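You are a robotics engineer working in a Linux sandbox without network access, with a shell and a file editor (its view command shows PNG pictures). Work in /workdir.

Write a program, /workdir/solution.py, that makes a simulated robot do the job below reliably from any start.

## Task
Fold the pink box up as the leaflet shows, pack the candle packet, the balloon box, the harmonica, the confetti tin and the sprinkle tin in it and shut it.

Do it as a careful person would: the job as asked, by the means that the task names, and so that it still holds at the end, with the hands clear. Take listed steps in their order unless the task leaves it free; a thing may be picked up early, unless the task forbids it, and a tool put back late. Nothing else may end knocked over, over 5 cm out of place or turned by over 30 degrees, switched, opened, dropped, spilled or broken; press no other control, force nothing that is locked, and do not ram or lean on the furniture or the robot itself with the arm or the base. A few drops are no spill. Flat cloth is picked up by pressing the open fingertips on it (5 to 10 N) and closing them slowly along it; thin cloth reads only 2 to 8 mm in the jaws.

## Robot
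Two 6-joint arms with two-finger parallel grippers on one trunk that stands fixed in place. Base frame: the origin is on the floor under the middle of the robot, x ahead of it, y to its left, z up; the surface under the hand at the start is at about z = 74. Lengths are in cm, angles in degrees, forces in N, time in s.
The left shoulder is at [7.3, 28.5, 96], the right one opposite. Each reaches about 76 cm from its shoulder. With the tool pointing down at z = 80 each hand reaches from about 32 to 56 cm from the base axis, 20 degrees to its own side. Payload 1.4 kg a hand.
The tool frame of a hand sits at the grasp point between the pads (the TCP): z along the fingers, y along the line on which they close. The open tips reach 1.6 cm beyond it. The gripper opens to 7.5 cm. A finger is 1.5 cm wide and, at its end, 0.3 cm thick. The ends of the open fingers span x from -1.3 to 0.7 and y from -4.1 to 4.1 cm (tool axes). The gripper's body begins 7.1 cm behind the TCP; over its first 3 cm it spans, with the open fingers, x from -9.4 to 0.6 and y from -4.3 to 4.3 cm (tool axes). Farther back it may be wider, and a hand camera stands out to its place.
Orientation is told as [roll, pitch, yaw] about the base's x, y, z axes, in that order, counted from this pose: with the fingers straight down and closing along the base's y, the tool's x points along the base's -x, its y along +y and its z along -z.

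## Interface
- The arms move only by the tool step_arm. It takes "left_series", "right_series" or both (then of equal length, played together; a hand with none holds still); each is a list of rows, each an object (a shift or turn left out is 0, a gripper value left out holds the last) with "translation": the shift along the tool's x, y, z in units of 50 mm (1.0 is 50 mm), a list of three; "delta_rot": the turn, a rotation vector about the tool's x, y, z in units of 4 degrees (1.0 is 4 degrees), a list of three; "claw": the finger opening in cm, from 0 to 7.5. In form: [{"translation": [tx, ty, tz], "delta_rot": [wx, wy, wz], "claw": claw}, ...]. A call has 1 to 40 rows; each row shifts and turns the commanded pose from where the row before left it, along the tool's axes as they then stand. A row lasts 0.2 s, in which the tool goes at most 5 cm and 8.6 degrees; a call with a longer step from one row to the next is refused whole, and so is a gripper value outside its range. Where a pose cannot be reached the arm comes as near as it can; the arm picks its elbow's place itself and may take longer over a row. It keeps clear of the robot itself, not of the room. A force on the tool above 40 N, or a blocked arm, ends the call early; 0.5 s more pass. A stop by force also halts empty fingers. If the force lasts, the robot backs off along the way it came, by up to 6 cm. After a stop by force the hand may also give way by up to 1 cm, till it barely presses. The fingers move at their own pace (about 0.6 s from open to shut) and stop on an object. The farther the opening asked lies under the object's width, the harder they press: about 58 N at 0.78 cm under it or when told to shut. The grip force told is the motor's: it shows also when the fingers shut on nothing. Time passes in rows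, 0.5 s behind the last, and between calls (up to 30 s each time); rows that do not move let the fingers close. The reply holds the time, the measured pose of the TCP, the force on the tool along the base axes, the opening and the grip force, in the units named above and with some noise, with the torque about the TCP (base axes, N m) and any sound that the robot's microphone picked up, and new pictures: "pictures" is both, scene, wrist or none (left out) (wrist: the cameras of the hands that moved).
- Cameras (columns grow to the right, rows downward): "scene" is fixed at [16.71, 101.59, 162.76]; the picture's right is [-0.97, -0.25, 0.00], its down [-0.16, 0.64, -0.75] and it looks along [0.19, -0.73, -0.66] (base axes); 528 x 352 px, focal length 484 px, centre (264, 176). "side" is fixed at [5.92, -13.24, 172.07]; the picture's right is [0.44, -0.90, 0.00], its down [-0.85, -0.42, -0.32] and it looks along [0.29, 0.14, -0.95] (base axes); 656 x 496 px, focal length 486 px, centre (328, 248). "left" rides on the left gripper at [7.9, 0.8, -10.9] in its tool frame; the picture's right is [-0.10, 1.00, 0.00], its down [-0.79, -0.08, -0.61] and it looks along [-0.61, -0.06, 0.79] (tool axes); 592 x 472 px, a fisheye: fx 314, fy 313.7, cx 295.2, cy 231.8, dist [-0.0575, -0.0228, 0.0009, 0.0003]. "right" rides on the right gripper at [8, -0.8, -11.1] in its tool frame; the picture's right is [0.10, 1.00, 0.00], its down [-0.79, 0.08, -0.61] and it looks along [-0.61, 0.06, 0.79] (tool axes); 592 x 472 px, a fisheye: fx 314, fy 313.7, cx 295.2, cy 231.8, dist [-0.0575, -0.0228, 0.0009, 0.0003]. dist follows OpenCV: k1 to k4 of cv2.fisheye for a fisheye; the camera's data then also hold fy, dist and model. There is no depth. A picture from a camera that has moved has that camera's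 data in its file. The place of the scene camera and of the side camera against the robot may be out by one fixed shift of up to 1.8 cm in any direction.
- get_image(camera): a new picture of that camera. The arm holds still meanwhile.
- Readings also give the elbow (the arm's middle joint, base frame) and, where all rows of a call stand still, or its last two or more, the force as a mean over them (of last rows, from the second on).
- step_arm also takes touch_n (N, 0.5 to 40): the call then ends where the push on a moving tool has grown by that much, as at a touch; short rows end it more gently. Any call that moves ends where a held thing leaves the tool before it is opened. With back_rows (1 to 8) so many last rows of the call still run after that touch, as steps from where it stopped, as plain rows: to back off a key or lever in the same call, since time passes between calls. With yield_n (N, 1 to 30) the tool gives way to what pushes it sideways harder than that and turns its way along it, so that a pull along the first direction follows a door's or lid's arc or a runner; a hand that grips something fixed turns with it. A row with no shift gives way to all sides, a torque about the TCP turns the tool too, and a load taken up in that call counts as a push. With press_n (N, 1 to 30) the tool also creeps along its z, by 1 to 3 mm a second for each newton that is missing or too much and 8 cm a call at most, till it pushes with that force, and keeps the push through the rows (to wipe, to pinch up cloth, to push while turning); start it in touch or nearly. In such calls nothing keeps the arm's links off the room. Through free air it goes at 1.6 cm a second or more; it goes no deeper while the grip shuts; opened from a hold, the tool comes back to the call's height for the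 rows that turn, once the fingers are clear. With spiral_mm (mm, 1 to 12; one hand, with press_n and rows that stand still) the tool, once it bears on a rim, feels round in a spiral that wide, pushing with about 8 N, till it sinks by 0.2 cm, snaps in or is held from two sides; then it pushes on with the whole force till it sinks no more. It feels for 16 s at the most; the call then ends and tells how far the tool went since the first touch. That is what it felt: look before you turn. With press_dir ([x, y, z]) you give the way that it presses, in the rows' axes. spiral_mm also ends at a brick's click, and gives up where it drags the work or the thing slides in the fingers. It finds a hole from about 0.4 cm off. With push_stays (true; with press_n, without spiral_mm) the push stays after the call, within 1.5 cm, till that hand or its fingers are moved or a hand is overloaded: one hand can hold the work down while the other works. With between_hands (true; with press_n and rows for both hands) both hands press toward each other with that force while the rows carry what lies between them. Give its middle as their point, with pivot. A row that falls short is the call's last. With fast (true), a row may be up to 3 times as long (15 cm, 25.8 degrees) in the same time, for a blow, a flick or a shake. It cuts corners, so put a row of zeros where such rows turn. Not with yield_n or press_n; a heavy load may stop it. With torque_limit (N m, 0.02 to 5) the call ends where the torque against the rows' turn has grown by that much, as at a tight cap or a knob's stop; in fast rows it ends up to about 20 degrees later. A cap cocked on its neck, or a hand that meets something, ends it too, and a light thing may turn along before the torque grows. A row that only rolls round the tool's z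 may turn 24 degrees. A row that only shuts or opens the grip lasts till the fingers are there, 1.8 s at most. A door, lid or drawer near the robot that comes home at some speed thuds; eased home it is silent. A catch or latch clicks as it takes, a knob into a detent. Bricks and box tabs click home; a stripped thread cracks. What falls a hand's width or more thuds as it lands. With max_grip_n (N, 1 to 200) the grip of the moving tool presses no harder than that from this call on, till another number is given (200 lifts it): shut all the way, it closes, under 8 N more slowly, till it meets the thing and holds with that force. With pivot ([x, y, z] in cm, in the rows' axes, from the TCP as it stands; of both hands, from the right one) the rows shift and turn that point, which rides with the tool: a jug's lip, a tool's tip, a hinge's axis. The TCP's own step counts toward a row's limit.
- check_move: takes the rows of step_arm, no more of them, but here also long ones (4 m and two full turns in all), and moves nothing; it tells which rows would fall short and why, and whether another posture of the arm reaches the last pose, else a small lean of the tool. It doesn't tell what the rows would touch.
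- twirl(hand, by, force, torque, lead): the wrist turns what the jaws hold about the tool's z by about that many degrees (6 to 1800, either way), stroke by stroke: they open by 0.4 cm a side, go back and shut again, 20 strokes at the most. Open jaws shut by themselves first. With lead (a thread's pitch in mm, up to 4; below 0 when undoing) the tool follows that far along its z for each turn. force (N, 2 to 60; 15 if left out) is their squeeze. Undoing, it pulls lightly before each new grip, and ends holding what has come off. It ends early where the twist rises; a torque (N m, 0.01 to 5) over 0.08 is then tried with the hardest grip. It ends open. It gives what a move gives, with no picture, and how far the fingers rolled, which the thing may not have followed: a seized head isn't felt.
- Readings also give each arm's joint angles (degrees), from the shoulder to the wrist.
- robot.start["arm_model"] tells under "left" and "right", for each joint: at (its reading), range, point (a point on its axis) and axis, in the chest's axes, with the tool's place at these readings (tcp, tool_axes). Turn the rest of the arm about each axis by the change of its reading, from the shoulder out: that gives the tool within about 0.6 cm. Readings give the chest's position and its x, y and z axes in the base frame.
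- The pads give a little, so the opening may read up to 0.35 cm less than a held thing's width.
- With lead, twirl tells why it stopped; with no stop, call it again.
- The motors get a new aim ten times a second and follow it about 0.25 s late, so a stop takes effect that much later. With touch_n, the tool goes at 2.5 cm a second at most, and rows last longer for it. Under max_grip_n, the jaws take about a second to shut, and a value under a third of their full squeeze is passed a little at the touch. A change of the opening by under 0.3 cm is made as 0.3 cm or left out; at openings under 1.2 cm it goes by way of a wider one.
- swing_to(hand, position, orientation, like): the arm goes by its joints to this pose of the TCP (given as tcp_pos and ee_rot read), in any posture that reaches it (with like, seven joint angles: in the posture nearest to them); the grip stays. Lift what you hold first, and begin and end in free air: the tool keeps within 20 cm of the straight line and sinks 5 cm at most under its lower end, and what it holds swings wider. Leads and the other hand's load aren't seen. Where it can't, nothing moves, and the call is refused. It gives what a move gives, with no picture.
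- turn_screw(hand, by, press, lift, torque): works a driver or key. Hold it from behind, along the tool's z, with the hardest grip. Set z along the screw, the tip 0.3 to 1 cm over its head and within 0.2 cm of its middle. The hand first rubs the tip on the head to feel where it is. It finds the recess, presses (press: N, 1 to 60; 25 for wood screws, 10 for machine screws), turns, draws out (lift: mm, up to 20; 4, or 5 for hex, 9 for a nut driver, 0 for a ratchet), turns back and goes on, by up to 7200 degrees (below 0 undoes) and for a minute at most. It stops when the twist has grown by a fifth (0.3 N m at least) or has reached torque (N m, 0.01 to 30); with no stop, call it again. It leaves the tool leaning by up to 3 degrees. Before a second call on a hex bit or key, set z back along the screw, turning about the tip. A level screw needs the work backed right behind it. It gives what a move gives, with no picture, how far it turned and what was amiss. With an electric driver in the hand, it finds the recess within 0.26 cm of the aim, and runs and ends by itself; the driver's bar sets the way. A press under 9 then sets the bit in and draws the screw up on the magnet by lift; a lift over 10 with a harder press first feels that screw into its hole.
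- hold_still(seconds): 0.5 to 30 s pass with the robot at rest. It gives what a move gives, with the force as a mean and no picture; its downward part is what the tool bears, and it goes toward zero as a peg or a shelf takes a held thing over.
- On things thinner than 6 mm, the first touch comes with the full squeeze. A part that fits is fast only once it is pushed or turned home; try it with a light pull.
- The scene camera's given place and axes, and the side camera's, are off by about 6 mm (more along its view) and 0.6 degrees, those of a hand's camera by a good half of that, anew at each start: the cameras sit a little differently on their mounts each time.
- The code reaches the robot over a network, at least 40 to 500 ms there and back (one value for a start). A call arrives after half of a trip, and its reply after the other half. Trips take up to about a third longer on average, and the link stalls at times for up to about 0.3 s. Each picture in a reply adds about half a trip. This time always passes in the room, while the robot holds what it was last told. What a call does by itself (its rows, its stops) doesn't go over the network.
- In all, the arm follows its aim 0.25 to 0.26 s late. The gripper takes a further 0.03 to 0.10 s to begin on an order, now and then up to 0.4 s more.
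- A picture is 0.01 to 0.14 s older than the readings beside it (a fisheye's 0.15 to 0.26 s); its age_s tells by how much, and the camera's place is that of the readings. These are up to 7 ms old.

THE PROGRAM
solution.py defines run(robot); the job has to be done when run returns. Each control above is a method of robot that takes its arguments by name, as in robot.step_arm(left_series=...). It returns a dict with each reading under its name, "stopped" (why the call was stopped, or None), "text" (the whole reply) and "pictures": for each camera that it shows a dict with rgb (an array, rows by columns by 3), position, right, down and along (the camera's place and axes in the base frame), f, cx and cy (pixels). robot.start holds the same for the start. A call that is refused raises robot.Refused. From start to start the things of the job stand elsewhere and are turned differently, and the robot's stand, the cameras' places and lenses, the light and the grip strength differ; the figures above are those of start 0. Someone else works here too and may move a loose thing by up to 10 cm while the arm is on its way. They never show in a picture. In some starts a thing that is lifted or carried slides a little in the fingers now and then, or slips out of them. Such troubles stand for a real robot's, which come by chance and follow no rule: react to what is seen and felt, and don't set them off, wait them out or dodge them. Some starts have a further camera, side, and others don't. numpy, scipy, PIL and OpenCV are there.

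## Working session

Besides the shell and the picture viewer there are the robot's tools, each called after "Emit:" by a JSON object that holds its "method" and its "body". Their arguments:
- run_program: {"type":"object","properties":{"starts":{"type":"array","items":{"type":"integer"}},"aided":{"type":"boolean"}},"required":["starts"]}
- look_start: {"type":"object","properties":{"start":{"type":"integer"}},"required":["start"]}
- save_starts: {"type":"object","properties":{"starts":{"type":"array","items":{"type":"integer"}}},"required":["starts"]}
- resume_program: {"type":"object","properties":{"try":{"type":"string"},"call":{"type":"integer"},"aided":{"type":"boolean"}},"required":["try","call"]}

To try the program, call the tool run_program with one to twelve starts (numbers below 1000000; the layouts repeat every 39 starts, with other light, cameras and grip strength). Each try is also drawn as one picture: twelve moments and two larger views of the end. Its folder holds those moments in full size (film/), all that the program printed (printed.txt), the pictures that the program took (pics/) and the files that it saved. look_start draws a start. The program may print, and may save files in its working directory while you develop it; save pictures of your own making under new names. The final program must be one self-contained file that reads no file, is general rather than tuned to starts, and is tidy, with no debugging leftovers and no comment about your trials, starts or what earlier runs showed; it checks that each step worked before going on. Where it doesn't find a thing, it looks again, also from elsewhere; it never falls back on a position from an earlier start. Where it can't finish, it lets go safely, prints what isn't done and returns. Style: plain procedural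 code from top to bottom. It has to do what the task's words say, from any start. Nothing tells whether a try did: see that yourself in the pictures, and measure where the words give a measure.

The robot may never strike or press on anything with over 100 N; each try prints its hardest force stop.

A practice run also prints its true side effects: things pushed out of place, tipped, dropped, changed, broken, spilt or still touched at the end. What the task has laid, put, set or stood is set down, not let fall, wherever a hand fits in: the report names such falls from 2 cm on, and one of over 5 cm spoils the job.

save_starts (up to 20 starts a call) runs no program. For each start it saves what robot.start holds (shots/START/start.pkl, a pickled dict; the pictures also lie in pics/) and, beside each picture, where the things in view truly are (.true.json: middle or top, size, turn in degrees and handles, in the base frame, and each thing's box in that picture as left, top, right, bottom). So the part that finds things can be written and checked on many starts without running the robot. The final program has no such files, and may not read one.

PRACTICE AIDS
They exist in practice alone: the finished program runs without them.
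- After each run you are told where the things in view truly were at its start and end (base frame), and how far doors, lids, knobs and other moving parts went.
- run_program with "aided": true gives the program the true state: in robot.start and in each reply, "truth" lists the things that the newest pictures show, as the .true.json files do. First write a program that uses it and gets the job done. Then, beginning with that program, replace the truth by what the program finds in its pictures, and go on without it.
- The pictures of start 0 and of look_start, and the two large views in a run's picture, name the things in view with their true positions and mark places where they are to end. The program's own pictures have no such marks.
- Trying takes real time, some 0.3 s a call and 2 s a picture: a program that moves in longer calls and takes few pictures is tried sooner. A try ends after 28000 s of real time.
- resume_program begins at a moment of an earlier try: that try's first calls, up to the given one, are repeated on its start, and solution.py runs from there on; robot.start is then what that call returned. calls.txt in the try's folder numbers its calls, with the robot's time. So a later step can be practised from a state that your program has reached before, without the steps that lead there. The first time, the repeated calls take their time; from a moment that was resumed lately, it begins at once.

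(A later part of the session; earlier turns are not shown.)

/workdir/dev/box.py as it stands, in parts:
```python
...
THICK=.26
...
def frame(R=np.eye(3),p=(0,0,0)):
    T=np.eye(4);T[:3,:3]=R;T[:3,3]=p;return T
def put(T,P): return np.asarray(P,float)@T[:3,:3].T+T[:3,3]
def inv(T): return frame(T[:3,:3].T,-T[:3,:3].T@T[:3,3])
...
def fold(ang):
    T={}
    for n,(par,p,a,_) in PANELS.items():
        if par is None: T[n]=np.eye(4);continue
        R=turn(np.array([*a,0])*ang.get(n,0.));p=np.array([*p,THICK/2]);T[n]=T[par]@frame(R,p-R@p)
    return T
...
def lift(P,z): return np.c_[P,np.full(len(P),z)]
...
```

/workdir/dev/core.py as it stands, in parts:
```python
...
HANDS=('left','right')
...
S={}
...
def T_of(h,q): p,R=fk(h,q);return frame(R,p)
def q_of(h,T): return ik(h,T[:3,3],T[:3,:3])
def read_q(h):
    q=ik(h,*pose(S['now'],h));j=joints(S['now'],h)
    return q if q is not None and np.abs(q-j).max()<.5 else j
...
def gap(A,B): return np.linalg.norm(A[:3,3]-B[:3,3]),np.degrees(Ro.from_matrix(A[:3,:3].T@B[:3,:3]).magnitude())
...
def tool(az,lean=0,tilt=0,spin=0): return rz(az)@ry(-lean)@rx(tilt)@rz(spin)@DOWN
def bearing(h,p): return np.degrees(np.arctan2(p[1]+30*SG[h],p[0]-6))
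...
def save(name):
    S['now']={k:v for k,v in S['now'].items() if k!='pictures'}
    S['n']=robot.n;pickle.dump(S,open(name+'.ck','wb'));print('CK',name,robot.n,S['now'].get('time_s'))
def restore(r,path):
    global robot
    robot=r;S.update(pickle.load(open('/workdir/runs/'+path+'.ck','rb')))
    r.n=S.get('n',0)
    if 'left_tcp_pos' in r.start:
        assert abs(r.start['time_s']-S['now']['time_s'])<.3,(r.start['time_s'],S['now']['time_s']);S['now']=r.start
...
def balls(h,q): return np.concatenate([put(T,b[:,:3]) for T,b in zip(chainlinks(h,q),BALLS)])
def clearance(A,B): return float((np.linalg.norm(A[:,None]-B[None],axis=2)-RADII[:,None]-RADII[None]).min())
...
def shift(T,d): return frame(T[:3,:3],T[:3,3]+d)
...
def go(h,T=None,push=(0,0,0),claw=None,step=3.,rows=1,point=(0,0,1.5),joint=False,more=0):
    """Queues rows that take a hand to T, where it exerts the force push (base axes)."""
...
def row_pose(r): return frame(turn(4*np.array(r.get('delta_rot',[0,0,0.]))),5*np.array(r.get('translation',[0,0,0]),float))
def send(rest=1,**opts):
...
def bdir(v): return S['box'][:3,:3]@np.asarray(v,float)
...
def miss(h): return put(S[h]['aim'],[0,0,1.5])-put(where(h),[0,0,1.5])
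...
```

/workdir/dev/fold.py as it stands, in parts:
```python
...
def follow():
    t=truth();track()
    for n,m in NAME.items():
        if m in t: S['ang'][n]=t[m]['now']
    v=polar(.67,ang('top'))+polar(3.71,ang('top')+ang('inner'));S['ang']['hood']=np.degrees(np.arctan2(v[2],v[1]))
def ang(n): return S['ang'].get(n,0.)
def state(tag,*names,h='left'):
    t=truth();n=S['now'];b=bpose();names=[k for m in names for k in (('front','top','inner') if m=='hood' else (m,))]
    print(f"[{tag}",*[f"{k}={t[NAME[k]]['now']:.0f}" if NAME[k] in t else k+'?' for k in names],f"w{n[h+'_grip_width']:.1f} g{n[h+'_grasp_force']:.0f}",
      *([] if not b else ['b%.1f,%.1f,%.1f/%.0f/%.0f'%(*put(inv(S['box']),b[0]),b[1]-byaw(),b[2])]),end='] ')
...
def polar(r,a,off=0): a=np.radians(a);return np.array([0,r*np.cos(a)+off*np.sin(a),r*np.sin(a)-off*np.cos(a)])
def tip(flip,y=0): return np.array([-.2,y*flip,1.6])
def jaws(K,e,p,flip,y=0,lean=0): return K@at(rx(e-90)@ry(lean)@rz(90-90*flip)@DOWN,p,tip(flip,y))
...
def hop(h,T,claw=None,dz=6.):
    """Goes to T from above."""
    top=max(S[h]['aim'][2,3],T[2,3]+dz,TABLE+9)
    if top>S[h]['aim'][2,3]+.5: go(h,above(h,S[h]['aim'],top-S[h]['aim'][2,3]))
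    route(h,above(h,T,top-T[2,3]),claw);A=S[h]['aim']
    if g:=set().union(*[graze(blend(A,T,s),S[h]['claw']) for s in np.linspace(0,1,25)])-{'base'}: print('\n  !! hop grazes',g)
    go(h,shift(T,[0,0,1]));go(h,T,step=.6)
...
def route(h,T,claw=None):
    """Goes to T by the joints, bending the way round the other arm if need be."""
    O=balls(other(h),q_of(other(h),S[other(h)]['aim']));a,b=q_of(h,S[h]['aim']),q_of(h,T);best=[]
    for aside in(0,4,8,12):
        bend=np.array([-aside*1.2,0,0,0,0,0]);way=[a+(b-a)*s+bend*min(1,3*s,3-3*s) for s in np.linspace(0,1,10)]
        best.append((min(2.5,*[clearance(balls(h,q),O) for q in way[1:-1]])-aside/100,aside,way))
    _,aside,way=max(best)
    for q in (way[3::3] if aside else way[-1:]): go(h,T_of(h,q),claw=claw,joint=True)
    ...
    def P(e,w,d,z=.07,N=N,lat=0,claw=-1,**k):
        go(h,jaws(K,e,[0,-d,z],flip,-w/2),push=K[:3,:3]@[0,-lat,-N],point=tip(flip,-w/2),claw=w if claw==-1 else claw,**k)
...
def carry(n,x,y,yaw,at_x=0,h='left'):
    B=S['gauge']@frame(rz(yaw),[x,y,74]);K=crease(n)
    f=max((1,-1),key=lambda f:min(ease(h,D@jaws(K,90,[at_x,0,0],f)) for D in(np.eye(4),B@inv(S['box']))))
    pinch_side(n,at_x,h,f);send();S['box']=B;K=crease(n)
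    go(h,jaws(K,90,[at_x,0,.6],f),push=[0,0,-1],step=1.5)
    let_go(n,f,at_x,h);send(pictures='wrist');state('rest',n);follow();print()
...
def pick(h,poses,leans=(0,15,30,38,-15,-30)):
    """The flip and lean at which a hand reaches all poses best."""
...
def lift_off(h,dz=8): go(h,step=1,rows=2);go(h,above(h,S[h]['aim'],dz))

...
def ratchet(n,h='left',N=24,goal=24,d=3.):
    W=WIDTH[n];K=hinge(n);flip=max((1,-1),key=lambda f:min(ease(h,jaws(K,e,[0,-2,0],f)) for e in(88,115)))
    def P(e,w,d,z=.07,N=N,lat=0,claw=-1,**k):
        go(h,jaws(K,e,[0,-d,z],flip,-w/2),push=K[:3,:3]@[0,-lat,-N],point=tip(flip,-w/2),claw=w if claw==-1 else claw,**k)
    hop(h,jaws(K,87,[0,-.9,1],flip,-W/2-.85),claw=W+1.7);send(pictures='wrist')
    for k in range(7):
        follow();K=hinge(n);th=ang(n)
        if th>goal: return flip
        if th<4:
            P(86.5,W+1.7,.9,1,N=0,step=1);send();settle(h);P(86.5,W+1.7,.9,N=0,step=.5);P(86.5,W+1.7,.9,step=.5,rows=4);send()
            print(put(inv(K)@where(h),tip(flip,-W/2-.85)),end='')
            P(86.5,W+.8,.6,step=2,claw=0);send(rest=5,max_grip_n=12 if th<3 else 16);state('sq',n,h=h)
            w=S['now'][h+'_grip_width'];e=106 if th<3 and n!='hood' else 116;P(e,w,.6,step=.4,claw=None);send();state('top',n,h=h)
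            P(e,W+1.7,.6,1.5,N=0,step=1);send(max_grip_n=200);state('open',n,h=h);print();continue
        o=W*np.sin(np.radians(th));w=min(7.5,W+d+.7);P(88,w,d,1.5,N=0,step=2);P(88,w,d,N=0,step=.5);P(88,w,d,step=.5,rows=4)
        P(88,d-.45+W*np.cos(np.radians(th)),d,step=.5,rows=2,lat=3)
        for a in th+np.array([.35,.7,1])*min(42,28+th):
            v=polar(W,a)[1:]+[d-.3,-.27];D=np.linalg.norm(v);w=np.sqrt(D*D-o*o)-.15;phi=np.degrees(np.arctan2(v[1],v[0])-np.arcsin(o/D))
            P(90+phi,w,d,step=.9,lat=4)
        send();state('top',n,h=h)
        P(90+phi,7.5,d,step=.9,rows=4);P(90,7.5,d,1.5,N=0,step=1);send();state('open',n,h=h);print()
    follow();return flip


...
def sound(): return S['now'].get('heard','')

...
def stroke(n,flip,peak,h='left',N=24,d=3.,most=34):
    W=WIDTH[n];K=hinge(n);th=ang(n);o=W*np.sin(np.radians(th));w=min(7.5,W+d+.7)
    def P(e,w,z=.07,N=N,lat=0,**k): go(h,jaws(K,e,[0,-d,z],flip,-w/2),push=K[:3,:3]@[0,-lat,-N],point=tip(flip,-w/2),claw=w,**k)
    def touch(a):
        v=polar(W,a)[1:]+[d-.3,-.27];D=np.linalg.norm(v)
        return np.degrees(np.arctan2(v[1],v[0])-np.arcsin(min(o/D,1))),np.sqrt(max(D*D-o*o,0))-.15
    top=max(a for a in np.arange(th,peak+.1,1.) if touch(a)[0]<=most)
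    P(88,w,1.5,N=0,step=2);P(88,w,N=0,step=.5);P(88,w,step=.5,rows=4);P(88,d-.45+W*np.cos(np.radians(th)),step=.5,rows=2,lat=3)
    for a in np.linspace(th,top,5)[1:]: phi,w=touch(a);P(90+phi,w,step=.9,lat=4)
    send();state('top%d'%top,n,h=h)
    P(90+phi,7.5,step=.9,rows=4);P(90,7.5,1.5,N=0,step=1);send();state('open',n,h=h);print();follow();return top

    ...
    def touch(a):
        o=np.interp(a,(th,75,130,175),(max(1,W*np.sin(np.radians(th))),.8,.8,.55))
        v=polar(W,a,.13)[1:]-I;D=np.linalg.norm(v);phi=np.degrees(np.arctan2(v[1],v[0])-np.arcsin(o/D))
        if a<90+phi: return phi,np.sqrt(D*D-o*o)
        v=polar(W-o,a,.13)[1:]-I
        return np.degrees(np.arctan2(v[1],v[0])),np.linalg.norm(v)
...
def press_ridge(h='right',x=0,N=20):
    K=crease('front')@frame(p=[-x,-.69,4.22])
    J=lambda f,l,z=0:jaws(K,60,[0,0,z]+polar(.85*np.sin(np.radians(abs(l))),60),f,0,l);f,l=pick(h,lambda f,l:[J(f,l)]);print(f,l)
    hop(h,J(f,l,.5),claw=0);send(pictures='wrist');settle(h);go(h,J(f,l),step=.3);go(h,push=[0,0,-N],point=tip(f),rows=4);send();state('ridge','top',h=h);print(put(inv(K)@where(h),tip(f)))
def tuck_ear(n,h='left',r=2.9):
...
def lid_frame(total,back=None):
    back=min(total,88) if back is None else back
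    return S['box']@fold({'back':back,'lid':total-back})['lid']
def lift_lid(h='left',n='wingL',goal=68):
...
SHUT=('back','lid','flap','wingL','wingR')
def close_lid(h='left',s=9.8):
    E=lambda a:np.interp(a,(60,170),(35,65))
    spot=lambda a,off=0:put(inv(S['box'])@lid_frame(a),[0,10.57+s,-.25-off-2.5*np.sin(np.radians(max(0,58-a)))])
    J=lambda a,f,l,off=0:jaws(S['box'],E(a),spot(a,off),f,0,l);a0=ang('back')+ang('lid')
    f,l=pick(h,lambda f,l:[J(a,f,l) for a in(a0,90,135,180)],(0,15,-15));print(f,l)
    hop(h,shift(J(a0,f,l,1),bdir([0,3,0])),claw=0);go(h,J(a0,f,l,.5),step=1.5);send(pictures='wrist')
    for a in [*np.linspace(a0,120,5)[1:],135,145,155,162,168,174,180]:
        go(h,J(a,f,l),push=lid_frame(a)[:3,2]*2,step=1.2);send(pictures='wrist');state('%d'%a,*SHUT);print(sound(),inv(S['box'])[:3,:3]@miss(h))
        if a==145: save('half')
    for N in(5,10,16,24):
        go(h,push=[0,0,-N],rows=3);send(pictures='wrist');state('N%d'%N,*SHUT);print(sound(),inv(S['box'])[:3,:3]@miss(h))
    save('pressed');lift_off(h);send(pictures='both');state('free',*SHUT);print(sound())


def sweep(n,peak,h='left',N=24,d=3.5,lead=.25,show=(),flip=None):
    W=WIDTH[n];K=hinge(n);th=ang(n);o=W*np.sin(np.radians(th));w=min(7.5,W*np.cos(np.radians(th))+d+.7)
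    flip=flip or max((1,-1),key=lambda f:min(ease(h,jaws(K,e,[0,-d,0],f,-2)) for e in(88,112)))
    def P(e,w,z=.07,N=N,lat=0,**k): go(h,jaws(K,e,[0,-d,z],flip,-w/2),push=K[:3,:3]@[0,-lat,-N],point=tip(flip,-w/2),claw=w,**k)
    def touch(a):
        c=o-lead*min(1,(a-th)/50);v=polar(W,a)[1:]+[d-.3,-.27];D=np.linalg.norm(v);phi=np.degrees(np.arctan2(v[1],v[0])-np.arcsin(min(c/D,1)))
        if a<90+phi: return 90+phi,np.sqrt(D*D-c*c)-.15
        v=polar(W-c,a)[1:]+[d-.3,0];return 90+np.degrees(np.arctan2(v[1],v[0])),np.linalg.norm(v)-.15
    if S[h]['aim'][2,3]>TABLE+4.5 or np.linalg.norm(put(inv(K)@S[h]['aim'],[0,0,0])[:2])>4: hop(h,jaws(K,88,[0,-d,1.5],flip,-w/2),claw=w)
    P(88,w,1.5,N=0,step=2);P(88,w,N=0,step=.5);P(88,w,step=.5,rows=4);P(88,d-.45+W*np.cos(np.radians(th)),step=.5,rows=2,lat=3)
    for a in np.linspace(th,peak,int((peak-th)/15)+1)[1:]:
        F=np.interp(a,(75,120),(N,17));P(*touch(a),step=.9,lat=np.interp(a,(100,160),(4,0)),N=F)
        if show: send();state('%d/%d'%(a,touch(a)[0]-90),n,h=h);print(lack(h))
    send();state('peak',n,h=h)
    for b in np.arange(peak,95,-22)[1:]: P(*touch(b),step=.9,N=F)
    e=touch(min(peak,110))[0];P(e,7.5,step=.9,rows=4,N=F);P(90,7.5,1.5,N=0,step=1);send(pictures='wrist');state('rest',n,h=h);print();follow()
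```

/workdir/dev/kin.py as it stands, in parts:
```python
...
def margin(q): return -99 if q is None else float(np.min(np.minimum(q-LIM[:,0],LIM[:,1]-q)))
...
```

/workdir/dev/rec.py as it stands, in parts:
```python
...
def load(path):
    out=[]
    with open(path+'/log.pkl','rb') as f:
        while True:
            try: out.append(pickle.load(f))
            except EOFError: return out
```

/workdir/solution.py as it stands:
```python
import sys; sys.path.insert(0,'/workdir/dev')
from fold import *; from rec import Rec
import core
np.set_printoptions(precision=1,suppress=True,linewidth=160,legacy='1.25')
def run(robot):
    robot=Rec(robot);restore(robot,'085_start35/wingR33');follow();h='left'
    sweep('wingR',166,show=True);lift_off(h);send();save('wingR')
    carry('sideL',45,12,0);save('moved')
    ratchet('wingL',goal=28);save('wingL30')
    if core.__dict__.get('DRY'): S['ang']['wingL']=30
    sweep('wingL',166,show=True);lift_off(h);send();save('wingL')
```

```bash
cd /workdir; cat > tmp/blk.py <<'E'
import sys,glob,os;sys.path.insert(0,'/workdir/dev')
from fold import *;import rec,pickle,re
np.set_printoptions(precision=1,suppress=True,linewidth=200,legacy='1.25')
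out=[]
for d in sorted(glob.glob('runs/0[5-9]*')):
    try: src=open(d+'/solution.py').read();ck=re.search(r"restore\(robot,'([^']+)'",src).group(1);L=rec.load(d)
    except Exception as e: continue
    S.clear();S.update(pickle.load(open('runs/'+ck+'.ck','rb')));cmd={h:S[h]['cmd'] for h in HANDS};prev=S['now']
    for i,(n,a,r) in enumerate(L[1:]):
        if n=='get_image': continue
        why=r.get('stopped');S['now']=r
        for h in HANDS:
            rows=a.get(h+'_series',[])
            if why and 'blocked' in why and h in why:
                k=int(why.split()[3]);c0=cmd[h]
                for w in rows[:k-1]: c0=c0@row_pose(w)
                c1=c0@row_pose(rows[k-1]) if rows else c0;S['now']=prev;q=read_q(h);T=T_of(h,q);S['now']=r
                print(d[5:8],i,h,'row',k,'/',len(rows),'before',q_of(h,cmd[h])-q,'%.1f/%.0f'%gap(cmd[h],T),'at',q_of(h,c1)-q,'vs end %.1f/%.0f'%gap(c1,T_of(h,read_q(h))),'step %.1f/%.1f'%gap(c0,c1),'dt %.1f'%(r['time_s']-prev['time_s']))
            for w in rows: cmd[h]=cmd[h]@row_pose(w)
            if why or n=='swing_to' and a['hand']==h: cmd[h]=T_of(h,read_q(h))
            elif rows:
                q=read_q(h);out.append((*gap(cmd[h],T_of(h,q)),d[5:8],i,h,q_of(h,cmd[h])-q,(r['time_s']-prev['time_s'])/len(rows)))
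        prev=r
out.sort(key=lambda t:-t[0])
for o in out[:12]: print('%.1f/%.0f'%o[:2],*o[2:6],'%.2f'%o[6])
out.sort(key=lambda t:-t[1]);print()
for o in out[:10]: print('%.1f/%.0f'%o[:2],*o[2:6],'%.2f'%o[6])
E
python tmp/blk.py
```

```text
060 16 right row 8 / 8 before [ 0.2  1.   0.1 -0.1 -0.4  0.5] 1.0/1 at [-2.2  9.7  6.3 16.5  1.3 -3.6] vs end 17.6/31 step 0.0/0.0 dt 2.7
064 6 right row 3 / 3 before [ 1.7 -2.  -2.  -3.7 -2.3  1. ] 5.4/8 at [ 3.8 -2.7 -7.6  1.5 -0.1  0.9] vs end 8.5/15 step 0.0/0.0 dt 1.7
066 5 right row 9 / 9 before [-0.1  6.5  3.6 15.6  4.8 -3.1] 14.1/26 at [-0.1  8.3  4.7 20.6  6.1 -3.9] vs end 19.1/36 step 0.0/0.0 dt 2.9
066 11 right row 3 / 3 before [-0.4  4.6  2.8 10.7  3.3 -2.2] 10.2/18 at [-0.4  6.5  3.9 15.6  4.7 -3. ] vs end 15.4/29 step 0.0/0.0 dt 1.7
066 17 right row 4 / 4 before [ 1.   4.8  2.7 11.9  0.9 -1.2] 10.6/19 at [-1.8  7.   4.8 17.6  7.9 -3.9] vs end 17.3/33 step 0.0/0.0 dt 1.9
067 6 right row 6 / 6 before [ 1.6 -2.  -1.6 -4.3 -2.6  1. ] 5.3/9 at [ 3.9 -2.4 -7.7  1.8 -0.2  0.9] vs end 8.4/15 step 0.0/0.0 dt 2.3
078 11 left row 19 / 19 before [ 0.1  0.7 -1.3  0.5  0.5  0.4] 0.4/1 at [ -2.   -8.3  37.8 -23.7   4.5  -3.1] vs end 14.6/27 step 0.0/0.0 dt 4.9
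079 19 left row 9 / 9 before [-0.4  4.7  3.9 12.   4.3 -2.9] 11.3/21 at [-0.9  2.4 11.9  0.5  2.7 -3. ] vs end 12.5/24 step 0.0/0.0 dt 2.9
081 12 left row 3 / 3 before [ 0.3  4.6  3.6 12.9 -4.4  2.2] 11.3/22 at [ 0.4  4.   5.  10.8 -4.   2.2] vs end 12.7/25 step 0.0/0.0 dt 1.7
082 5 left row 4 / 6 before [-0.3 10.   5.9 12.7  2.1 -0.3] 15.9/29 at [-0.3 10.8  6.4 13.7  2.3 -0.3] vs end 18.4/33 step 0.0/0.0 dt 1.3
082 13 left row 4 / 6 before [  0.6   8.7   3.2  -7.4 -14.3   3.1] 10.3/15 at [  0.7   9.3   3.5  -7.8 -15.3   3.3] vs end 12.4/18 step 0.0/0.0 dt 1.3
082 16 left row 7 / 10 before [ 0.2  1.  -0.1 -0.   2.1 -1.1] 0.9/3 at [ 0.1 11.1  5.4  4.5  2.9 -1.1] vs end 13.4/20 step 0.0/0.0 dt 1.9
083 8 left row 5 / 5 before [ 0.1  3.7  3.8 10.5 -3.6  2.1] 9.9/18 at [ 0.4  2.7  7.9  6.2 -3.1  2.4] vs end 11.9/23 step 0.0/0.0 dt 2.1
084 13 left row 3 / 3 before [ 0.2  3.4  3.1 11.6 -3.   2.2] 9.6/18 at [ 0.3  3.3  3.4 10.9 -2.9  2. ] vs end 10.7/21 step 0.0/0.0 dt 1.7
086 3 left row 2 / 2 before [ 0.2  5.   4.6 12.4 -5.2  2.6] 12.0/23 at [ 0.7  2.1  9.6  4.3 -3.3  2.6] vs end 12.3/24 step 0.0/0.0 dt 1.5
16.1/27 052 11 right [  1.2 -19.7  13.5 -21.5  -0.9  -1.7] 0.12
15.9/29 082 4 left [-0.3 10.   5.9 12.7  2.1 -0.3] 0.30
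15.8/28 066 33 right [ 0.1  9.3  5.7 12.4 -5.2  0. ] 0.50
15.6/28 066 25 right [ 0.   9.3  5.6 12.2 -5.6 -0.3] 0.28
14.8/26 082 3 left [-0.2  9.2  5.6 11.6  2.1 -0.2] 0.30
14.1/23 050 9 right [-0.4  8.9  5.   8.7 -2.4 -1.3] 0.29
14.1/26 066 4 right [-0.1  6.5  3.6 15.6  4.8 -3.1] 0.28
14.1/26 066 15 right [-0.2  6.5  3.9 14.9  4.7 -2.8] 0.28
13.9/23 074 4 right [-0.4  9.   4.9  8.  -5.2 -0.1] 0.32
13.7/23 052 20 right [ -0.1 -17.2  10.8 -17.2  -1.3  -1. ] 0.47
13.7/24 082 2 left [-0.2  8.4  5.4 10.2  2.  -0.2] 0.30
13.6/23 052 18 right [ -0.2 -17.2  10.9 -17.4  -1.3  -1. ] 0.55

15.9/29 082 4 left [-0.3 10.   5.9 12.7  2.1 -0.3] 0.30
15.8/28 066 33 right [ 0.1  9.3  5.7 12.4 -5.2  0. ] 0.50
15.6/28 066 25 right [ 0.   9.3  5.6 12.2 -5.6 -0.3] 0.28
16.1/27 052 11 right [  1.2 -19.7  13.5 -21.5  -0.9  -1.7] 0.12
14.8/26 082 3 left [-0.2  9.2  5.6 11.6  2.1 -0.2] 0.30
14.1/26 066 4 right [-0.1  6.5  3.6 15.6  4.8 -3.1] 0.28
14.1/26 066 15 right [-0.2  6.5  3.9 14.9  4.7 -2.8] 0.28
13.3/25 080 20 left [ 0.2  6.3  4.5 13.3  5.9 -2.1] 0.32
9.8/25 050 14 left [ 1.8  4.3  4.2 10.4 15.   0.9] 0.50
13.2/25 080 9 left [-0.4  5.9  4.7 13.6  4.4 -2.8] 0.24
```

```bash
cd /workdir
python - <<'E'
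s=open('dev/fold.py').read()
s=s.replace("""    send();state('peak',n,h=h)
    for b in np.arange(peak,95,-22)""","""    for b in np.arange(peak,95,-22)""")
s=s.replace("P(88,w,step=.5,rows=4);P(88,d-.45+W*np.cos(np.radians(th)),step=.5,rows=2,lat=3)\n    for a in np.linspace(th,peak,int","P(88,w,step=.5,rows=4);send();P(88,d-.45+W*np.cos(np.radians(th)),step=.5,rows=2,lat=3)\n    for a in np.linspace(th,peak,int")
s=s.replace("P(90,7.5,1.5,N=0,step=1);send(pictures='wrist');state('rest',n,h=h);print();follow()\n","P(90,7.5,1.5,N=0,step=1);print(len(S[h]['rows']));send(pictures='wrist');state('rest',n,h=h);print();follow()\n")
open('dev/fold.py','w').write(s)
E
sed -i 's/,show=True//' solution.py; python tools/dry.py 2>&1 | tail -12 | cut -c1-200
```

```text
[-0.1 -0.9  0.1][sq wingL=0 w0.0 g0 b-5.4,1.4,0.2/4/0] [top wingL=0 w0.0 g0 b-5.4,1.4,0.2/4/0] [open wingL=0 w4.6 g0 b-5.4,1.4,0.2/4/0] 
[-0.1 -0.9  0.1][sq wingL=0 w0.0 g0 b-5.4,1.4,0.2/4/0] [top wingL=0 w0.0 g0 b-5.4,1.4,0.2/4/0] [open wingL=0 w4.6 g0 b-5.4,1.4,0.2/4/0] 
[-0.1 -0.9  0.1][sq wingL=0 w0.0 g0 b-5.4,1.4,0.2/4/0] [top wingL=0 w0.0 g0 b-5.4,1.4,0.2/4/0] [open wingL=0 w4.6 g0 b-5.4,1.4,0.2/4/0] 
[-0.1 -0.9  0.1][sq wingL=0 w0.0 g0 b-5.4,1.4,0.2/4/0] [top wingL=0 w0.0 g0 b-5.4,1.4,0.2/4/0] [open wingL=0 w4.6 g0 b-5.4,1.4,0.2/4/0] 
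[-0.1 -0.9  0.1][sq wingL=0 w0.0 g0 b-5.4,1.4,0.2/4/0] [top wingL=0 w0.0 g0 b-5.4,1.4,0.2/4/0] [open wingL=0 w4.6 g0 b-5.4,1.4,0.2/4/0] 
[-0.1 -0.9  0.1][sq wingL=0 w0.0 g0 b-5.4,1.4,0.2/4/0] [top wingL=0 w0.0 g0 b-5.4,1.4,0.2/4/0] [open wingL=0 w4.6 g0 b-5.4,1.4,0.2/4/0] 
CK wingL30 369 882.3
34

  !! call 44 {'body left': {'flap'}}
[rest wingL=0 w7.5 g0 b-5.4,1.4,0.2/4/0] 
CK wingL 372 882.3
```

Emit:
{"method": "resume_program", "body": {"try": "085_start35", "call": 327, "aided": true}}

```text
start 35: the program ran to its end; ended at 965 s after 26 calls; force stops 0; side effects: none; picture: runs/087_start35/film.png
truly, at the start (base frame, cm): pink box middle [40.7, 4.7, 74.1], turned 14.0 degrees; candle packet middle [32.0, -19.2, 74.8], turned -130.0 degrees; pink box inside top [40.6, 4.9, 74.3], turned 14.0 degrees; balloon box middle [42.7, -21.8, 74.9], turned 4.0 degrees; harmonica middle [38.5, -31.6, 74.8], turned -1.0 degrees; confetti tin middle [59.4, -16.5, 74.8], turned 159.0 degrees; sprinkle tin middle [50.8, -19.1, 74.9], turned -72.0 degrees; pink box left side middle [29.4, 1.9, 74.1], turned to 0.0 degrees (shut 90.0, open 0.0); pink box left back ear middle [27.4, 10.2, 74.1], turned to 0.0 degrees (shut 90.0, open 0.0); pink box left front ear middle [31.6, -6.6, 74.1], turned to 0.0 degrees (shut 90.0, open 0.0); pink box back wall middle [38.6, 13.1, 74.1], turned to -0.0 degrees (shut 90.0, open 0.0); pink box front wall middle [42.8, -3.7, 74.1], turned to -0.0 degrees (shut 90.0, open 0.0); pink box left lid wing middle [26.2, 18.6, 74.1], turned to 0.0 degrees (shut 90.0, open 0.0); pink box wall top middle [43.3, -5.9, 74.1], turned to -0.0 degrees (shut 90.0, open 0.0); pink box inner wall middle [43.9, -8.1,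 74.1], turned to 0.0 degrees (shut 90.0, open 0.0); pink box lid middle [36.6, 20.9, 74.1], turned to -0.0 degrees (shut 90.0, open 0.0)
truly, at the end (base frame, cm): pink box middle [44.2, 12.2, 74.2], turned 1.0 degrees; candle packet middle [32.0, -19.2, 74.8], turned -130.0 degrees; pink box inside top [44.2, 12.3, 74.3], turned 1.0 degrees; balloon box middle [42.7, -21.8, 74.9], turned 4.0 degrees; harmonica middle [38.5, -31.6, 74.8], turned -1.0 degrees; confetti tin middle [59.4, -16.5, 74.8], turned 159.0 degrees; sprinkle tin middle [50.8, -19.1, 74.9], turned -72.0 degrees; pink box left lid wing middle [34.5, 29.0, 75.6], turned to 77.3 degrees (shut 90.0, open 0.0); pink box left back ear middle [36.4, 19.5, 76.1], turned to 59.5 degrees (shut 90.0, open 0.0); pink box lid flap middle [44.0, 34.8, 75.7], turned to 100.1 degrees (shut 90.0, open 0.0); pink box lid middle [44.0, 28.9, 74.2], turned to 0.0 degrees (shut 90.0, open 0.0); pink box back wall middle [44.1, 20.8, 74.2], turned to -0.1 degrees (shut 90.0, open 0.0); pink box left side middle [34.5, 12.0, 76.1], turned to 89.0 degrees (shut 90.0, open 0.0); pink box right lid wing middle [53.7, 29.3, 75.5], turned to 70.9 degrees (shut 90.0, open 0.0); pink box right back ear middle [52.0, 19.8, 76.1], turned to 56.8 degrees (shut 90.0, open 0.0); pink box wall top middle [44.3, 5.8, 78.0], turned to 91.0 degrees (shut 90.0, open 0.0)
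truly, parts that move: pink box left side turns from 90 (shut) to 0 (open) degrees: 0 at the start, 0 to 89 on the way, 89 at the end; pink box left back ear turns from 90 (shut) to 0 (open) degrees: 0 at the start, 0 to 59.5 on the way, 59.5 at the end; pink box left front ear turns from 90 (shut) to 0 (open) degrees: 0 at the start, 0 to 89.5 on the way, 89.5 at the end; pink box back wall turns from 90 (shut) to 0 (open) degrees: -0 at the start, -0.1 to -0 on the way, -0.1 at the end; pink box front wall turns from 90 (shut) to 0 (open) degrees: -0 at the start, -0 to 89.2 on the way, 89.2 at the end; pink box left lid wing turns from 90 (shut) to 0 (open) degrees: 0 at the start, 0 to 77.3 on the way, 77.3 at the end; pink box wall top turns from 90 (shut) to 0 (open) degrees: -0 at the start, -0 to 91 on the way, 91 at the end; pink box inner wall turns from 90 (shut) to 0 (open) degrees: 0 at the start, 0 to 88 on the way, 88 at the end
34
[rest wingR=71 w7.5 g0 b-0.4,0.2,0.2/4/0] 
CK wingR 330 894.6
[rest sideL=89 w5.0 g0 b-0.1,0.6,0.1/2/0] 
CK moved 332 903.9
[ 0.1  0.1 -0.4][sq wingL=0 w3.5 g14 b0.3,0.5,0.2/1/0] [top wingL=23 w3.5 g9 b0.3,0.5,0.2/1/0] [open wingL=6 w4.6 g0 b0.3,0.5,0.2/1/0] 
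[top wingL=34 w5.1 g9 b0.4,0.5,0.2/1/0] [open wingL=12 w7.5 g0 b0.4,0.5,0.2/1/0] 
[top wingL=49 w4.9 g7 b0.4,0.5,0.2/1/0] [open wingL=20 w7.5 g0 b0.4,0.5,0.2/1/0] 
[top wingL=60 w4.4 g3 b0.3,0.5,0.2/1/0] [open wingL=27 w7.5 g0 b0.3,0.5,0.2/1/0] 
[top wingL=65 w4.1 g3 b0.4,0.5,0.2/1/0] [open wingL=30 w7.5 g0 b0.4,0.5,0.2/1/0] 
CK wingL30 350 952.8
34
[rest wingL=77 w7.5 g0 b0.3,0.6,0.2/1/0] 
CK wingL 353 965.1
```

```bash
cd /workdir
python - <<'E'
s=open('dev/fold.py').read()
s=s.replace("o=W*np.sin(np.radians(th));w=min(7.5,W*np.cos(np.radians(th))+d+.7)\n","o=W*np.sin(np.radians(th))\n    if th>55: o,d,lead=.9,5.2,0\n    w=min(7.5,W*np.cos(np.radians(th))+d+.7+(th>55))\n")
s=s.replace("send();P(88,d-.45+W*np.cos(np.radians(th)),step=.5,rows=2,lat=3)\n    for a in np.linspace(th,peak,int","send()\n    if th>55: P(touch(th)[0],w,step=.9)\n    else: P(88,d-.45+W*np.cos(np.radians(th)),step=.5,rows=2,lat=3)\n    for a in np.linspace(th,peak,int")
open('dev/fold.py','w').write(s)
E
cat > solution.py <<'E'
import sys; sys.path.insert(0,'/workdir/dev')
from fold import *; from rec import Rec
import core
np.set_printoptions(precision=1,suppress=True,linewidth=160,legacy='1.25')
def run(robot):
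    robot=Rec(robot);restore(robot,'087_start35/wingL');follow();h='left'
    sweep('wingL',168,N=20);sweep('wingR',168,N=20);lift_off(h);send();save('wings')
    carry('sideL',41,13,0);save('moved')
    press_ridge();tuck_ear('bearR');tuck_ear('bearL');save('ears')
    lift_lid();save('lid')
E
python tools/dry.py 2>&1 | grep -E '!!|Error|line'
```

```text
  !! call 9 {'arms': (-0.3, 15, 23)}
  !! call 10 {'arms': (-0.7, 1, 10)}
```

```bash
cd /workdir; python tools/dry.py 2>&1 | cut -c1-220 | sed -n 5,30p
```

```text
CK wings 359 965.1
[rest sideL=89 w5.0 g0 b3.6,-0.3,0.2/2/0] 
CK moved 361 965.1
-1 -15

  !! call 9 {'arms': (-0.3, 15, 23)}

  !! call 10 {'arms': (-0.7, 1, 10)}
[ridge top=91 w0.0 g0 b3.6,-0.3,0.2/2/0] [-0.1  0.2  0.2]
1 15
[150 bearR=57 w0.0 g0 b3.6,-0.3,0.2/2/0] [flat bearR=57 w0.0 g0 b3.6,-0.3,0.2/2/0] [rest bearR=57 w0.0 g0 b3.6,-0.3,0.2/2/0] 
1 15
[150 bearL=60 w0.0 g0 b3.6,-0.3,0.2/2/0] [flat bearL=60 w0.0 g0 b3.6,-0.3,0.2/2/0] [rest bearL=60 w0.0 g0 b3.6,-0.3,0.2/2/0] 
CK ears 372 965.1
-1
[pinch wingL=77 w0.0 g0 b3.6,-0.3,0.2/2/0] [13.6 back=-0 lid=0 wingL=77 w0.0 g0 b3.6,-0.3,0.2/2/0] [27.2 back=-0 lid=0 wingL=77 w0.0 g0 b3.6,-0.3,0.2/2/0] [40.8 back=-0 lid=0 wingL=77 w0.0 g0 b3.6,-0.3,0.2/2/0] [54.4 bac
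CK lid 381 965.1
```

```bash
cd /workdir; cat >> dev/fold.py <<'E'
def aside(h):
    p=np.array([34,-36*SG[h],92.]);route(h,frame(tool(bearing(h,p)),p));send()
E
sed -i "s/carry('sideL',41,13,0);save('moved')/carry('sideL',41,13,0);aside('left');save('moved')/" solution.py;python tools/dry.py 2>&1 | grep -E '!!|Error|line'
```

```text
(no output)
```

Emit:
{"method": "resume_program", "body": {"try": "087_start35", "call": 353, "aided": true}}

```text
start 35: the program ran to its end; ended at 1075 s after 36 calls; force stops 0; side effects: bd box roll is still touched; picture: runs/088_start35/film.png
truly, at the start (base frame, cm): pink box middle [40.7, 4.7, 74.1], turned 14.0 degrees; candle packet middle [32.0, -19.2, 74.8], turned -130.0 degrees; pink box inside top [40.6, 4.9, 74.3], turned 14.0 degrees; balloon box middle [42.7, -21.8, 74.9], turned 4.0 degrees; harmonica middle [38.5, -31.6, 74.8], turned -1.0 degrees; confetti tin middle [59.4, -16.5, 74.8], turned 159.0 degrees; sprinkle tin middle [50.8, -19.1, 74.9], turned -72.0 degrees; pink box left side middle [29.4, 1.9, 74.1], turned to 0.0 degrees (shut 90.0, open 0.0); pink box left back ear middle [27.4, 10.2, 74.1], turned to 0.0 degrees (shut 90.0, open 0.0); pink box left front ear middle [31.6, -6.6, 74.1], turned to 0.0 degrees (shut 90.0, open 0.0); pink box back wall middle [38.6, 13.1, 74.1], turned to -0.0 degrees (shut 90.0, open 0.0); pink box front wall middle [42.8, -3.7, 74.1], turned to -0.0 degrees (shut 90.0, open 0.0); pink box left lid wing middle [26.2, 18.6, 74.1], turned to 0.0 degrees (shut 90.0, open 0.0); pink box wall top middle [43.3, -5.9, 74.1], turned to -0.0 degrees (shut 90.0, open 0.0); pink box inner wall middle [43.9, -8.1, 74.1], turned to 0.0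 degrees (shut 90.0, open 0.0); pink box lid middle [36.6, 20.9, 74.1], turned to -0.0 degrees (shut 90.0, open 0.0)
truly, at the end (base frame, cm): pink box middle [41.5, 12.9, 75.0], turned 0.0 degrees; candle packet middle [32.0, -19.2, 74.8], turned -130.0 degrees; pink box inside top [41.5, 13.0, 75.2], turned 0.0 degrees; balloon box middle [42.7, -21.8, 74.9], turned 4.0 degrees; harmonica middle [38.5, -31.6, 74.8], turned -1.0 degrees; confetti tin middle [59.4, -16.5, 74.8], turned 159.0 degrees; sprinkle tin middle [50.8, -19.1, 74.9], turned -72.0 degrees; pink box wall top middle [41.5, 6.0, 78.1], turned to 91.0 degrees (shut 90.0, open 0.0); pink box front wall middle [41.5, 6.0, 76.1], turned to 89.2 degrees (shut 90.0, open 0.0); pink box inner wall middle [41.5, 6.7, 76.2], turned to 88.0 degrees (shut 90.0, open 0.0); pink box left front ear middle [34.3, 6.3, 76.2], turned to 89.5 degrees (shut 90.0, open 0.0); pink box left lid wing middle [31.9, 28.7, 80.0], turned to 80.8 degrees (shut 90.0, open 0.0); pink box left back ear middle [34.0, 18.7, 77.7], turned to 93.3 degrees (shut 90.0, open 0.0); pink box left side middle [31.8, 12.5, 77.0], turned to 89.0 degrees (shut 90.0, open 0.0); pink box right side middle [51.2, 12.7, 77.0], turned to 89.0 degrees (shut 90.0, open 0.0); pink box lid middle [41.3, 29.0, 78.6], turned to 16.7 degrees (shut 90.0, open 0.0)
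truly, parts that move: pink box left side turns from 90 (shut) to 0 (open) degrees: 0 at the start, 0 to 89 on the way, 89 at the end; pink box left back ear turns from 90 (shut) to 0 (open) degrees: 0 at the start, 0 to 172 on the way, 93.3 at the end; pink box left front ear turns from 90 (shut) to 0 (open) degrees: 0 at the start, 0 to 89.5 on the way, 89.5 at the end; pink box back wall turns from 90 (shut) to 0 (open) degrees: -0 at the start, -0.1 to -0 on the way, -0 at the end; pink box front wall turns from 90 (shut) to 0 (open) degrees: -0 at the start, -0 to 89.3 on the way, 89.2 at the end; pink box left lid wing turns from 90 (shut) to 0 (open) degrees: 0 at the start, 0 to 89.9 on the way, 80.8 at the end; pink box wall top turns from 90 (shut) to 0 (open) degrees: -0 at the start, -0 to 91 on the way, 91 at the end; pink box inner wall turns from 90 (shut) to 0 (open) degrees: 0 at the start, 0 to 88 on the way, 88 at the end
27
[rest wingL=81 w7.5 g0 b0.4,0.5,0.2/1/0] 
27
[rest wingR=83 w7.5 g0 b0.2,0.5,0.2/1/0] 
CK wings 359 995.3
[rest sideL=89 w5.0 g0 b0.9,0.3,0.2/1/0] 
CK moved 362 1009.1
-1 0
[ridge top=91 w0.0 g41 b0.4,0.4,0.2/1/0] [ 0.5  0.4 -0.7]
-1 15
[150 bearR=164 w0.0 g39 b0.4,0.4,0.2/1/0] [flat bearR=172 w0.0 g39 b0.4,0.4,0.2/1/0] [rest bearR=92 w0.0 g39 b0.4,0.4,0.2/1/0] 
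1 15
[150 bearL=169 w0.0 g39 b0.4,0.4,0.2/1/0] [flat bearL=172 w0.0 g39 b0.4,0.4,0.2/1/0] [rest bearL=94 w0.0 g39 b0.4,0.4,0.2/1/0] 
CK ears 378 1049.1
-1
[pinch wingL=90 w0.3 g12 b0.4,0.4,0.2/1/0] [13.6 back? lid=5 wingL=89 w0.3 g23 b0.4,0.4,0.5/1/3] [27.2 back? lid=12 wingL=89 w0.3 g23 b0.4,0.4,0.7/1/5] [40.8 back? lid=21 wingL=89 w0.3 g23 b0.4,0.4,0.9/1/7] [54.4 back? lid=33 wingL=89 w0.3 g23 b0.4,0.3,1.3/1/10] [68.0 back? lid=44 wingL=89 w0.3 g23 b0.4,0.2,1.7/1/13] [rest back? lid=17 wingL=81 w3.0 g0 b0.4,0.4,1.0/1/7] 
CK lid 389 1075.3
```

```bash
cd /workdir
python - <<'E'
s=open('dev/fold.py').read()
s=s[:s.index("def close_lid")]+s[s.index("def sweep(n"):]
s+='''def press_floor(h='right',y=-.5,N=15):
    K=S['box']@frame(rz(180),[0,y,THICK]);J=lambda f,l,z=0:jaws(K,63,polar(z,63)+[0,0,.15]+polar(.85*np.sin(np.radians(abs(l))),63),f,0,l)
    f,l=pick(h,lambda f,l:[J(f,l),J(f,l,7)]);print(f,l)
    hop(h,J(f,l,6),claw=0,dz=1);go(h,J(f,l,.8),step=1.5);go(h,J(f,l),step=.4);go(h,push=[0,0,-N],point=tip(f),rows=4);send(pictures='wrist');state('floor',h=h)
    return J(f,l,7)
def push_lid(goals,h='left',s=9.8):
    E=lambda a:np.interp(a,(60,170),(35,65))
    spot=lambda a,off=0:put(inv(S['box'])@lid_frame(a),[0,10.57+s,-.25-off-2.5*np.sin(np.radians(max(0,58-a)))])
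    J=lambda a,f,l,off=0:jaws(S['box'],E(a),spot(a,off),f,0,l);a0=ang('back')+ang('lid')
    f,l=pick(h,lambda f,l:[J(a,f,l) for a in(a0,90,135,180)],(0,15,-15));print(f,l)
    hop(h,shift(J(a0,f,l,1),bdir([0,5,0])),claw=0);go(h,J(a0,f,l,1),step=1.5);send(pictures='wrist');a=a0
    for b in goals:
        for c in np.linspace(a,b,int((b-a)/10)+2)[1:]: go(h,J(c,f,l),push=lid_frame(c)[:3,2]*2,step=1.2)
        a=b;send(pictures='both');state('%d'%a,*SHUT);print(sound(),inv(S['box'])[:3,:3]@miss(h))
    return lambda a,off=0:J(a,f,l,off)
'''
open('dev/fold.py','w').write(s)
E
cat > solution.py <<'E'
import sys; sys.path.insert(0,'/workdir/dev')
from fold import *; from rec import Rec
import core
np.set_printoptions(precision=1,suppress=True,linewidth=160,legacy='1.25')
def run(robot):
    robot=Rec(robot);restore(robot,'088_start35/ears');follow();h='left'
    lift_off('right',5);send();out=press_floor()
    lift_lid();save('lid')
    if core.__dict__.get('DRY'): S['ang']['back']=30
    J=push_lid((60,90,110,125))
    for a in(110,90,70,55): go(h,J(a),step=1.5)
    go(h,shift(J(55,1),bdir([0,5,0])));send(pictures='both');state('rest',*SHUT);follow()
    go('right',rows=2);go('right',out,step=1.5);send();save('up')
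    if core.__dict__.get('DRY'): S['ang']['back']=60
    press_ridge();J=push_lid((90,120,140,150));save('half')
E
python tools/dry.py 2>&1 | grep -E '!!|Error|line'
```

```text
[floor w0.0 g41 b0.4,0.4,0.2/1/0] !! room left (2.2448809844439515, -1, 0)
!! room left (-7.34961551135803, 1, 0)
  File "/workdir/tools/dry.py", line 38, in <module>
  File "/workdir/solution.py", line 10, in run
  File "/workdir/dev/fold.py", line 367, in push_lid
  File "/workdir/dev/fold.py", line 31, in hop
  File "/workdir/dev/core.py", line 173, in go
    if margin(qb)<0: raise RuntimeError(f'{h} cannot reach {np.round(T[:3,3],1)} {qb}')
RuntimeError: left cannot reach [41.1 38.6 80.7] [-29.2  67.8  58.6  89.   44.7 -44.9]
```

```bash
cd /workdir; python - <<'E'
s=open('dev/fold.py').read()
s=s.replace("""    E=lambda a:np.interp(a,(60,170),(35,65))
    spot=lambda a,off=0:put(inv(S['box'])@lid_frame(a),[0,10.57+s,-.25-off-2.5*np.sin(np.radians(max(0,58-a)))])
""","""    E=lambda a:np.interp(a,(30,170),(55,70))
    spot=lambda a,off=0:put(inv(S['box'])@lid_frame(a),[0,23,0])-polar(2.3,max(a,E(a)+23),-.3-off)
""").replace("for a in(a0,90,135,180)],(0,15,-15));print(f,l)\n    hop(h,shift(J(a0,f,l,1),bdir([0,5,0])),claw=0)","for a in(a0,90,135,180)],(0,15,-15,30,-30));print(f,l)\n    hop(h,J(a0,f,l,2.5),claw=0)")
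open('dev/fold.py','w').write(s)
E
sed -i 's/go(h,shift(J(55,1),bdir(\[0,5,0\])))/go(h,J(55,3))/' solution.py
python tools/dry.py 2>&1 | grep -E '!!|Error|line'
```

```text
[floor w0.0 g41 b0.4,0.4,0.2/1/0] !! room left (2.2448809844439515, -1, 0)
!! room left (-8.431520434904645, 1, -30)
  !! call 18 {'body right': {'front', 'top', 'fearR', 'inner'}}
```

```bash
cd /workdir; cat > tmp/r.py <<'E'
import sys,pickle;sys.path.insert(0,'/workdir/dev')
from fold import *
np.set_printoptions(precision=0,suppress=True,linewidth=160,legacy='1.25')
S.update(pickle.load(open('runs/088_start35/ears.ck','rb')));h='left'
K=S['box']@frame(rz(180),[0,-.5,THICK]);O=balls('right',q_of('right',jaws(K,63,[0,0,.15],-1,0,0)));O2=balls('right',q_of('right',S['right']['aim']))
E=lambda a:np.interp(a,(30,170),(55,70))
spot=lambda a,off=0:put(inv(S['box'])@lid_frame(a),[0,23,0])-polar(2.3,max(a,E(a)+23),-.3-off)
for f,l in((1,0),(1,-15),(1,-30),(-1,0),(-1,15),(-1,30)):
    print(f,l,[(a,round(margin(q:=q_of(h,jaws(S['box'],E(a),spot(a),f,0,l)))),round(clearance(balls(h,q),O)),round(clearance(balls(h,q),O2))) for a in(30,60,90,110,125,140,160,180)])
E
python tmp/r.py
```

```text
1 0 [(30, 27, 21, 27), (60, 26, 16, 21), (90, 30, 9, 14), (110, 33, 6, 10), (125, 36, 3, 8), (140, 39, 0, 5), (160, 44, -3, 3), (180, 50, -3, 1)]
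1 -15 [(30, 50, 22, 27), (60, 49, 16, 21), (90, 52, 9, 14), (110, 55, 6, 10), (125, 58, 4, 8), (140, 62, 1, 6), (160, 63, -2, 4), (180, 62, -3, 2)]
1 -30 [(30, 47, 22, 27), (60, 46, 16, 21), (90, 46, 9, 14), (110, 46, 6, 10), (125, 46, 4, 8), (140, 46, 1, 6), (160, 46, -1, 4), (180, 45, -2, 2)]
-1 0 [(30, -33, 22, 27), (60, -47, 16, 21), (90, -59, 9, 14), (110, -51, 6, 10), (125, -46, 4, 8), (140, -41, 1, 6), (160, -37, -2, 4), (180, -36, -2, 2)]
-1 15 [(30, -29, 22, 27), (60, -40, 16, 21), (90, -56, 9, 14), (110, -61, 6, 10), (125, -55, 3, 8), (140, -51, 1, 6), (160, -47, -2, 3), (180, -45, -3, 1)]
-1 30 [(30, -27, 21, 27), (60, -36, 16, 21), (90, -49, 9, 14), (110, -55, 6, 10), (125, -60, 3, 7), (140, -60, 1, 5), (160, -56, -3, 3), (180, -54, -3, 1)]
```

```bash
cd /workdir; sed -i 's/for a in(a0,90,135,180)\],(0,15,-15,30,-30))/for a in(a0,*goals)],(0,15,-15,30,-30))/' dev/fold.py
cat >> solution.py <<'E'
    lift_off('right',6);aside('right');state('alone',*SHUT)
    for a in(158,165,170,175,180):
        go(h,J(a),push=[0,0,-3],step=1.2);send(pictures='wrist');state('%d'%a,*SHUT);print(sound(),inv(S['box'])[:3,:3]@miss(h))
    for N in(6,10,16,24):
        go(h,push=[0,0,-N],rows=3);send(pictures='wrist');state('N%d'%N,*SHUT);print(sound(),inv(S['box'])[:3,:3]@miss(h))
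    save('pressed');lift_off(h);send(pictures='both');state('free',*SHUT);print(sound())
E
python tools/dry.py 2>&1 | grep -E '!!|Error|line'
```

```text
[floor w0.0 g41 b0.4,0.4,0.2/1/0] !! room left (2.2448809844439515, -1, 0)
  !! call 18 {'body right': {'fearR', 'front', 'top', 'inner'}}
```

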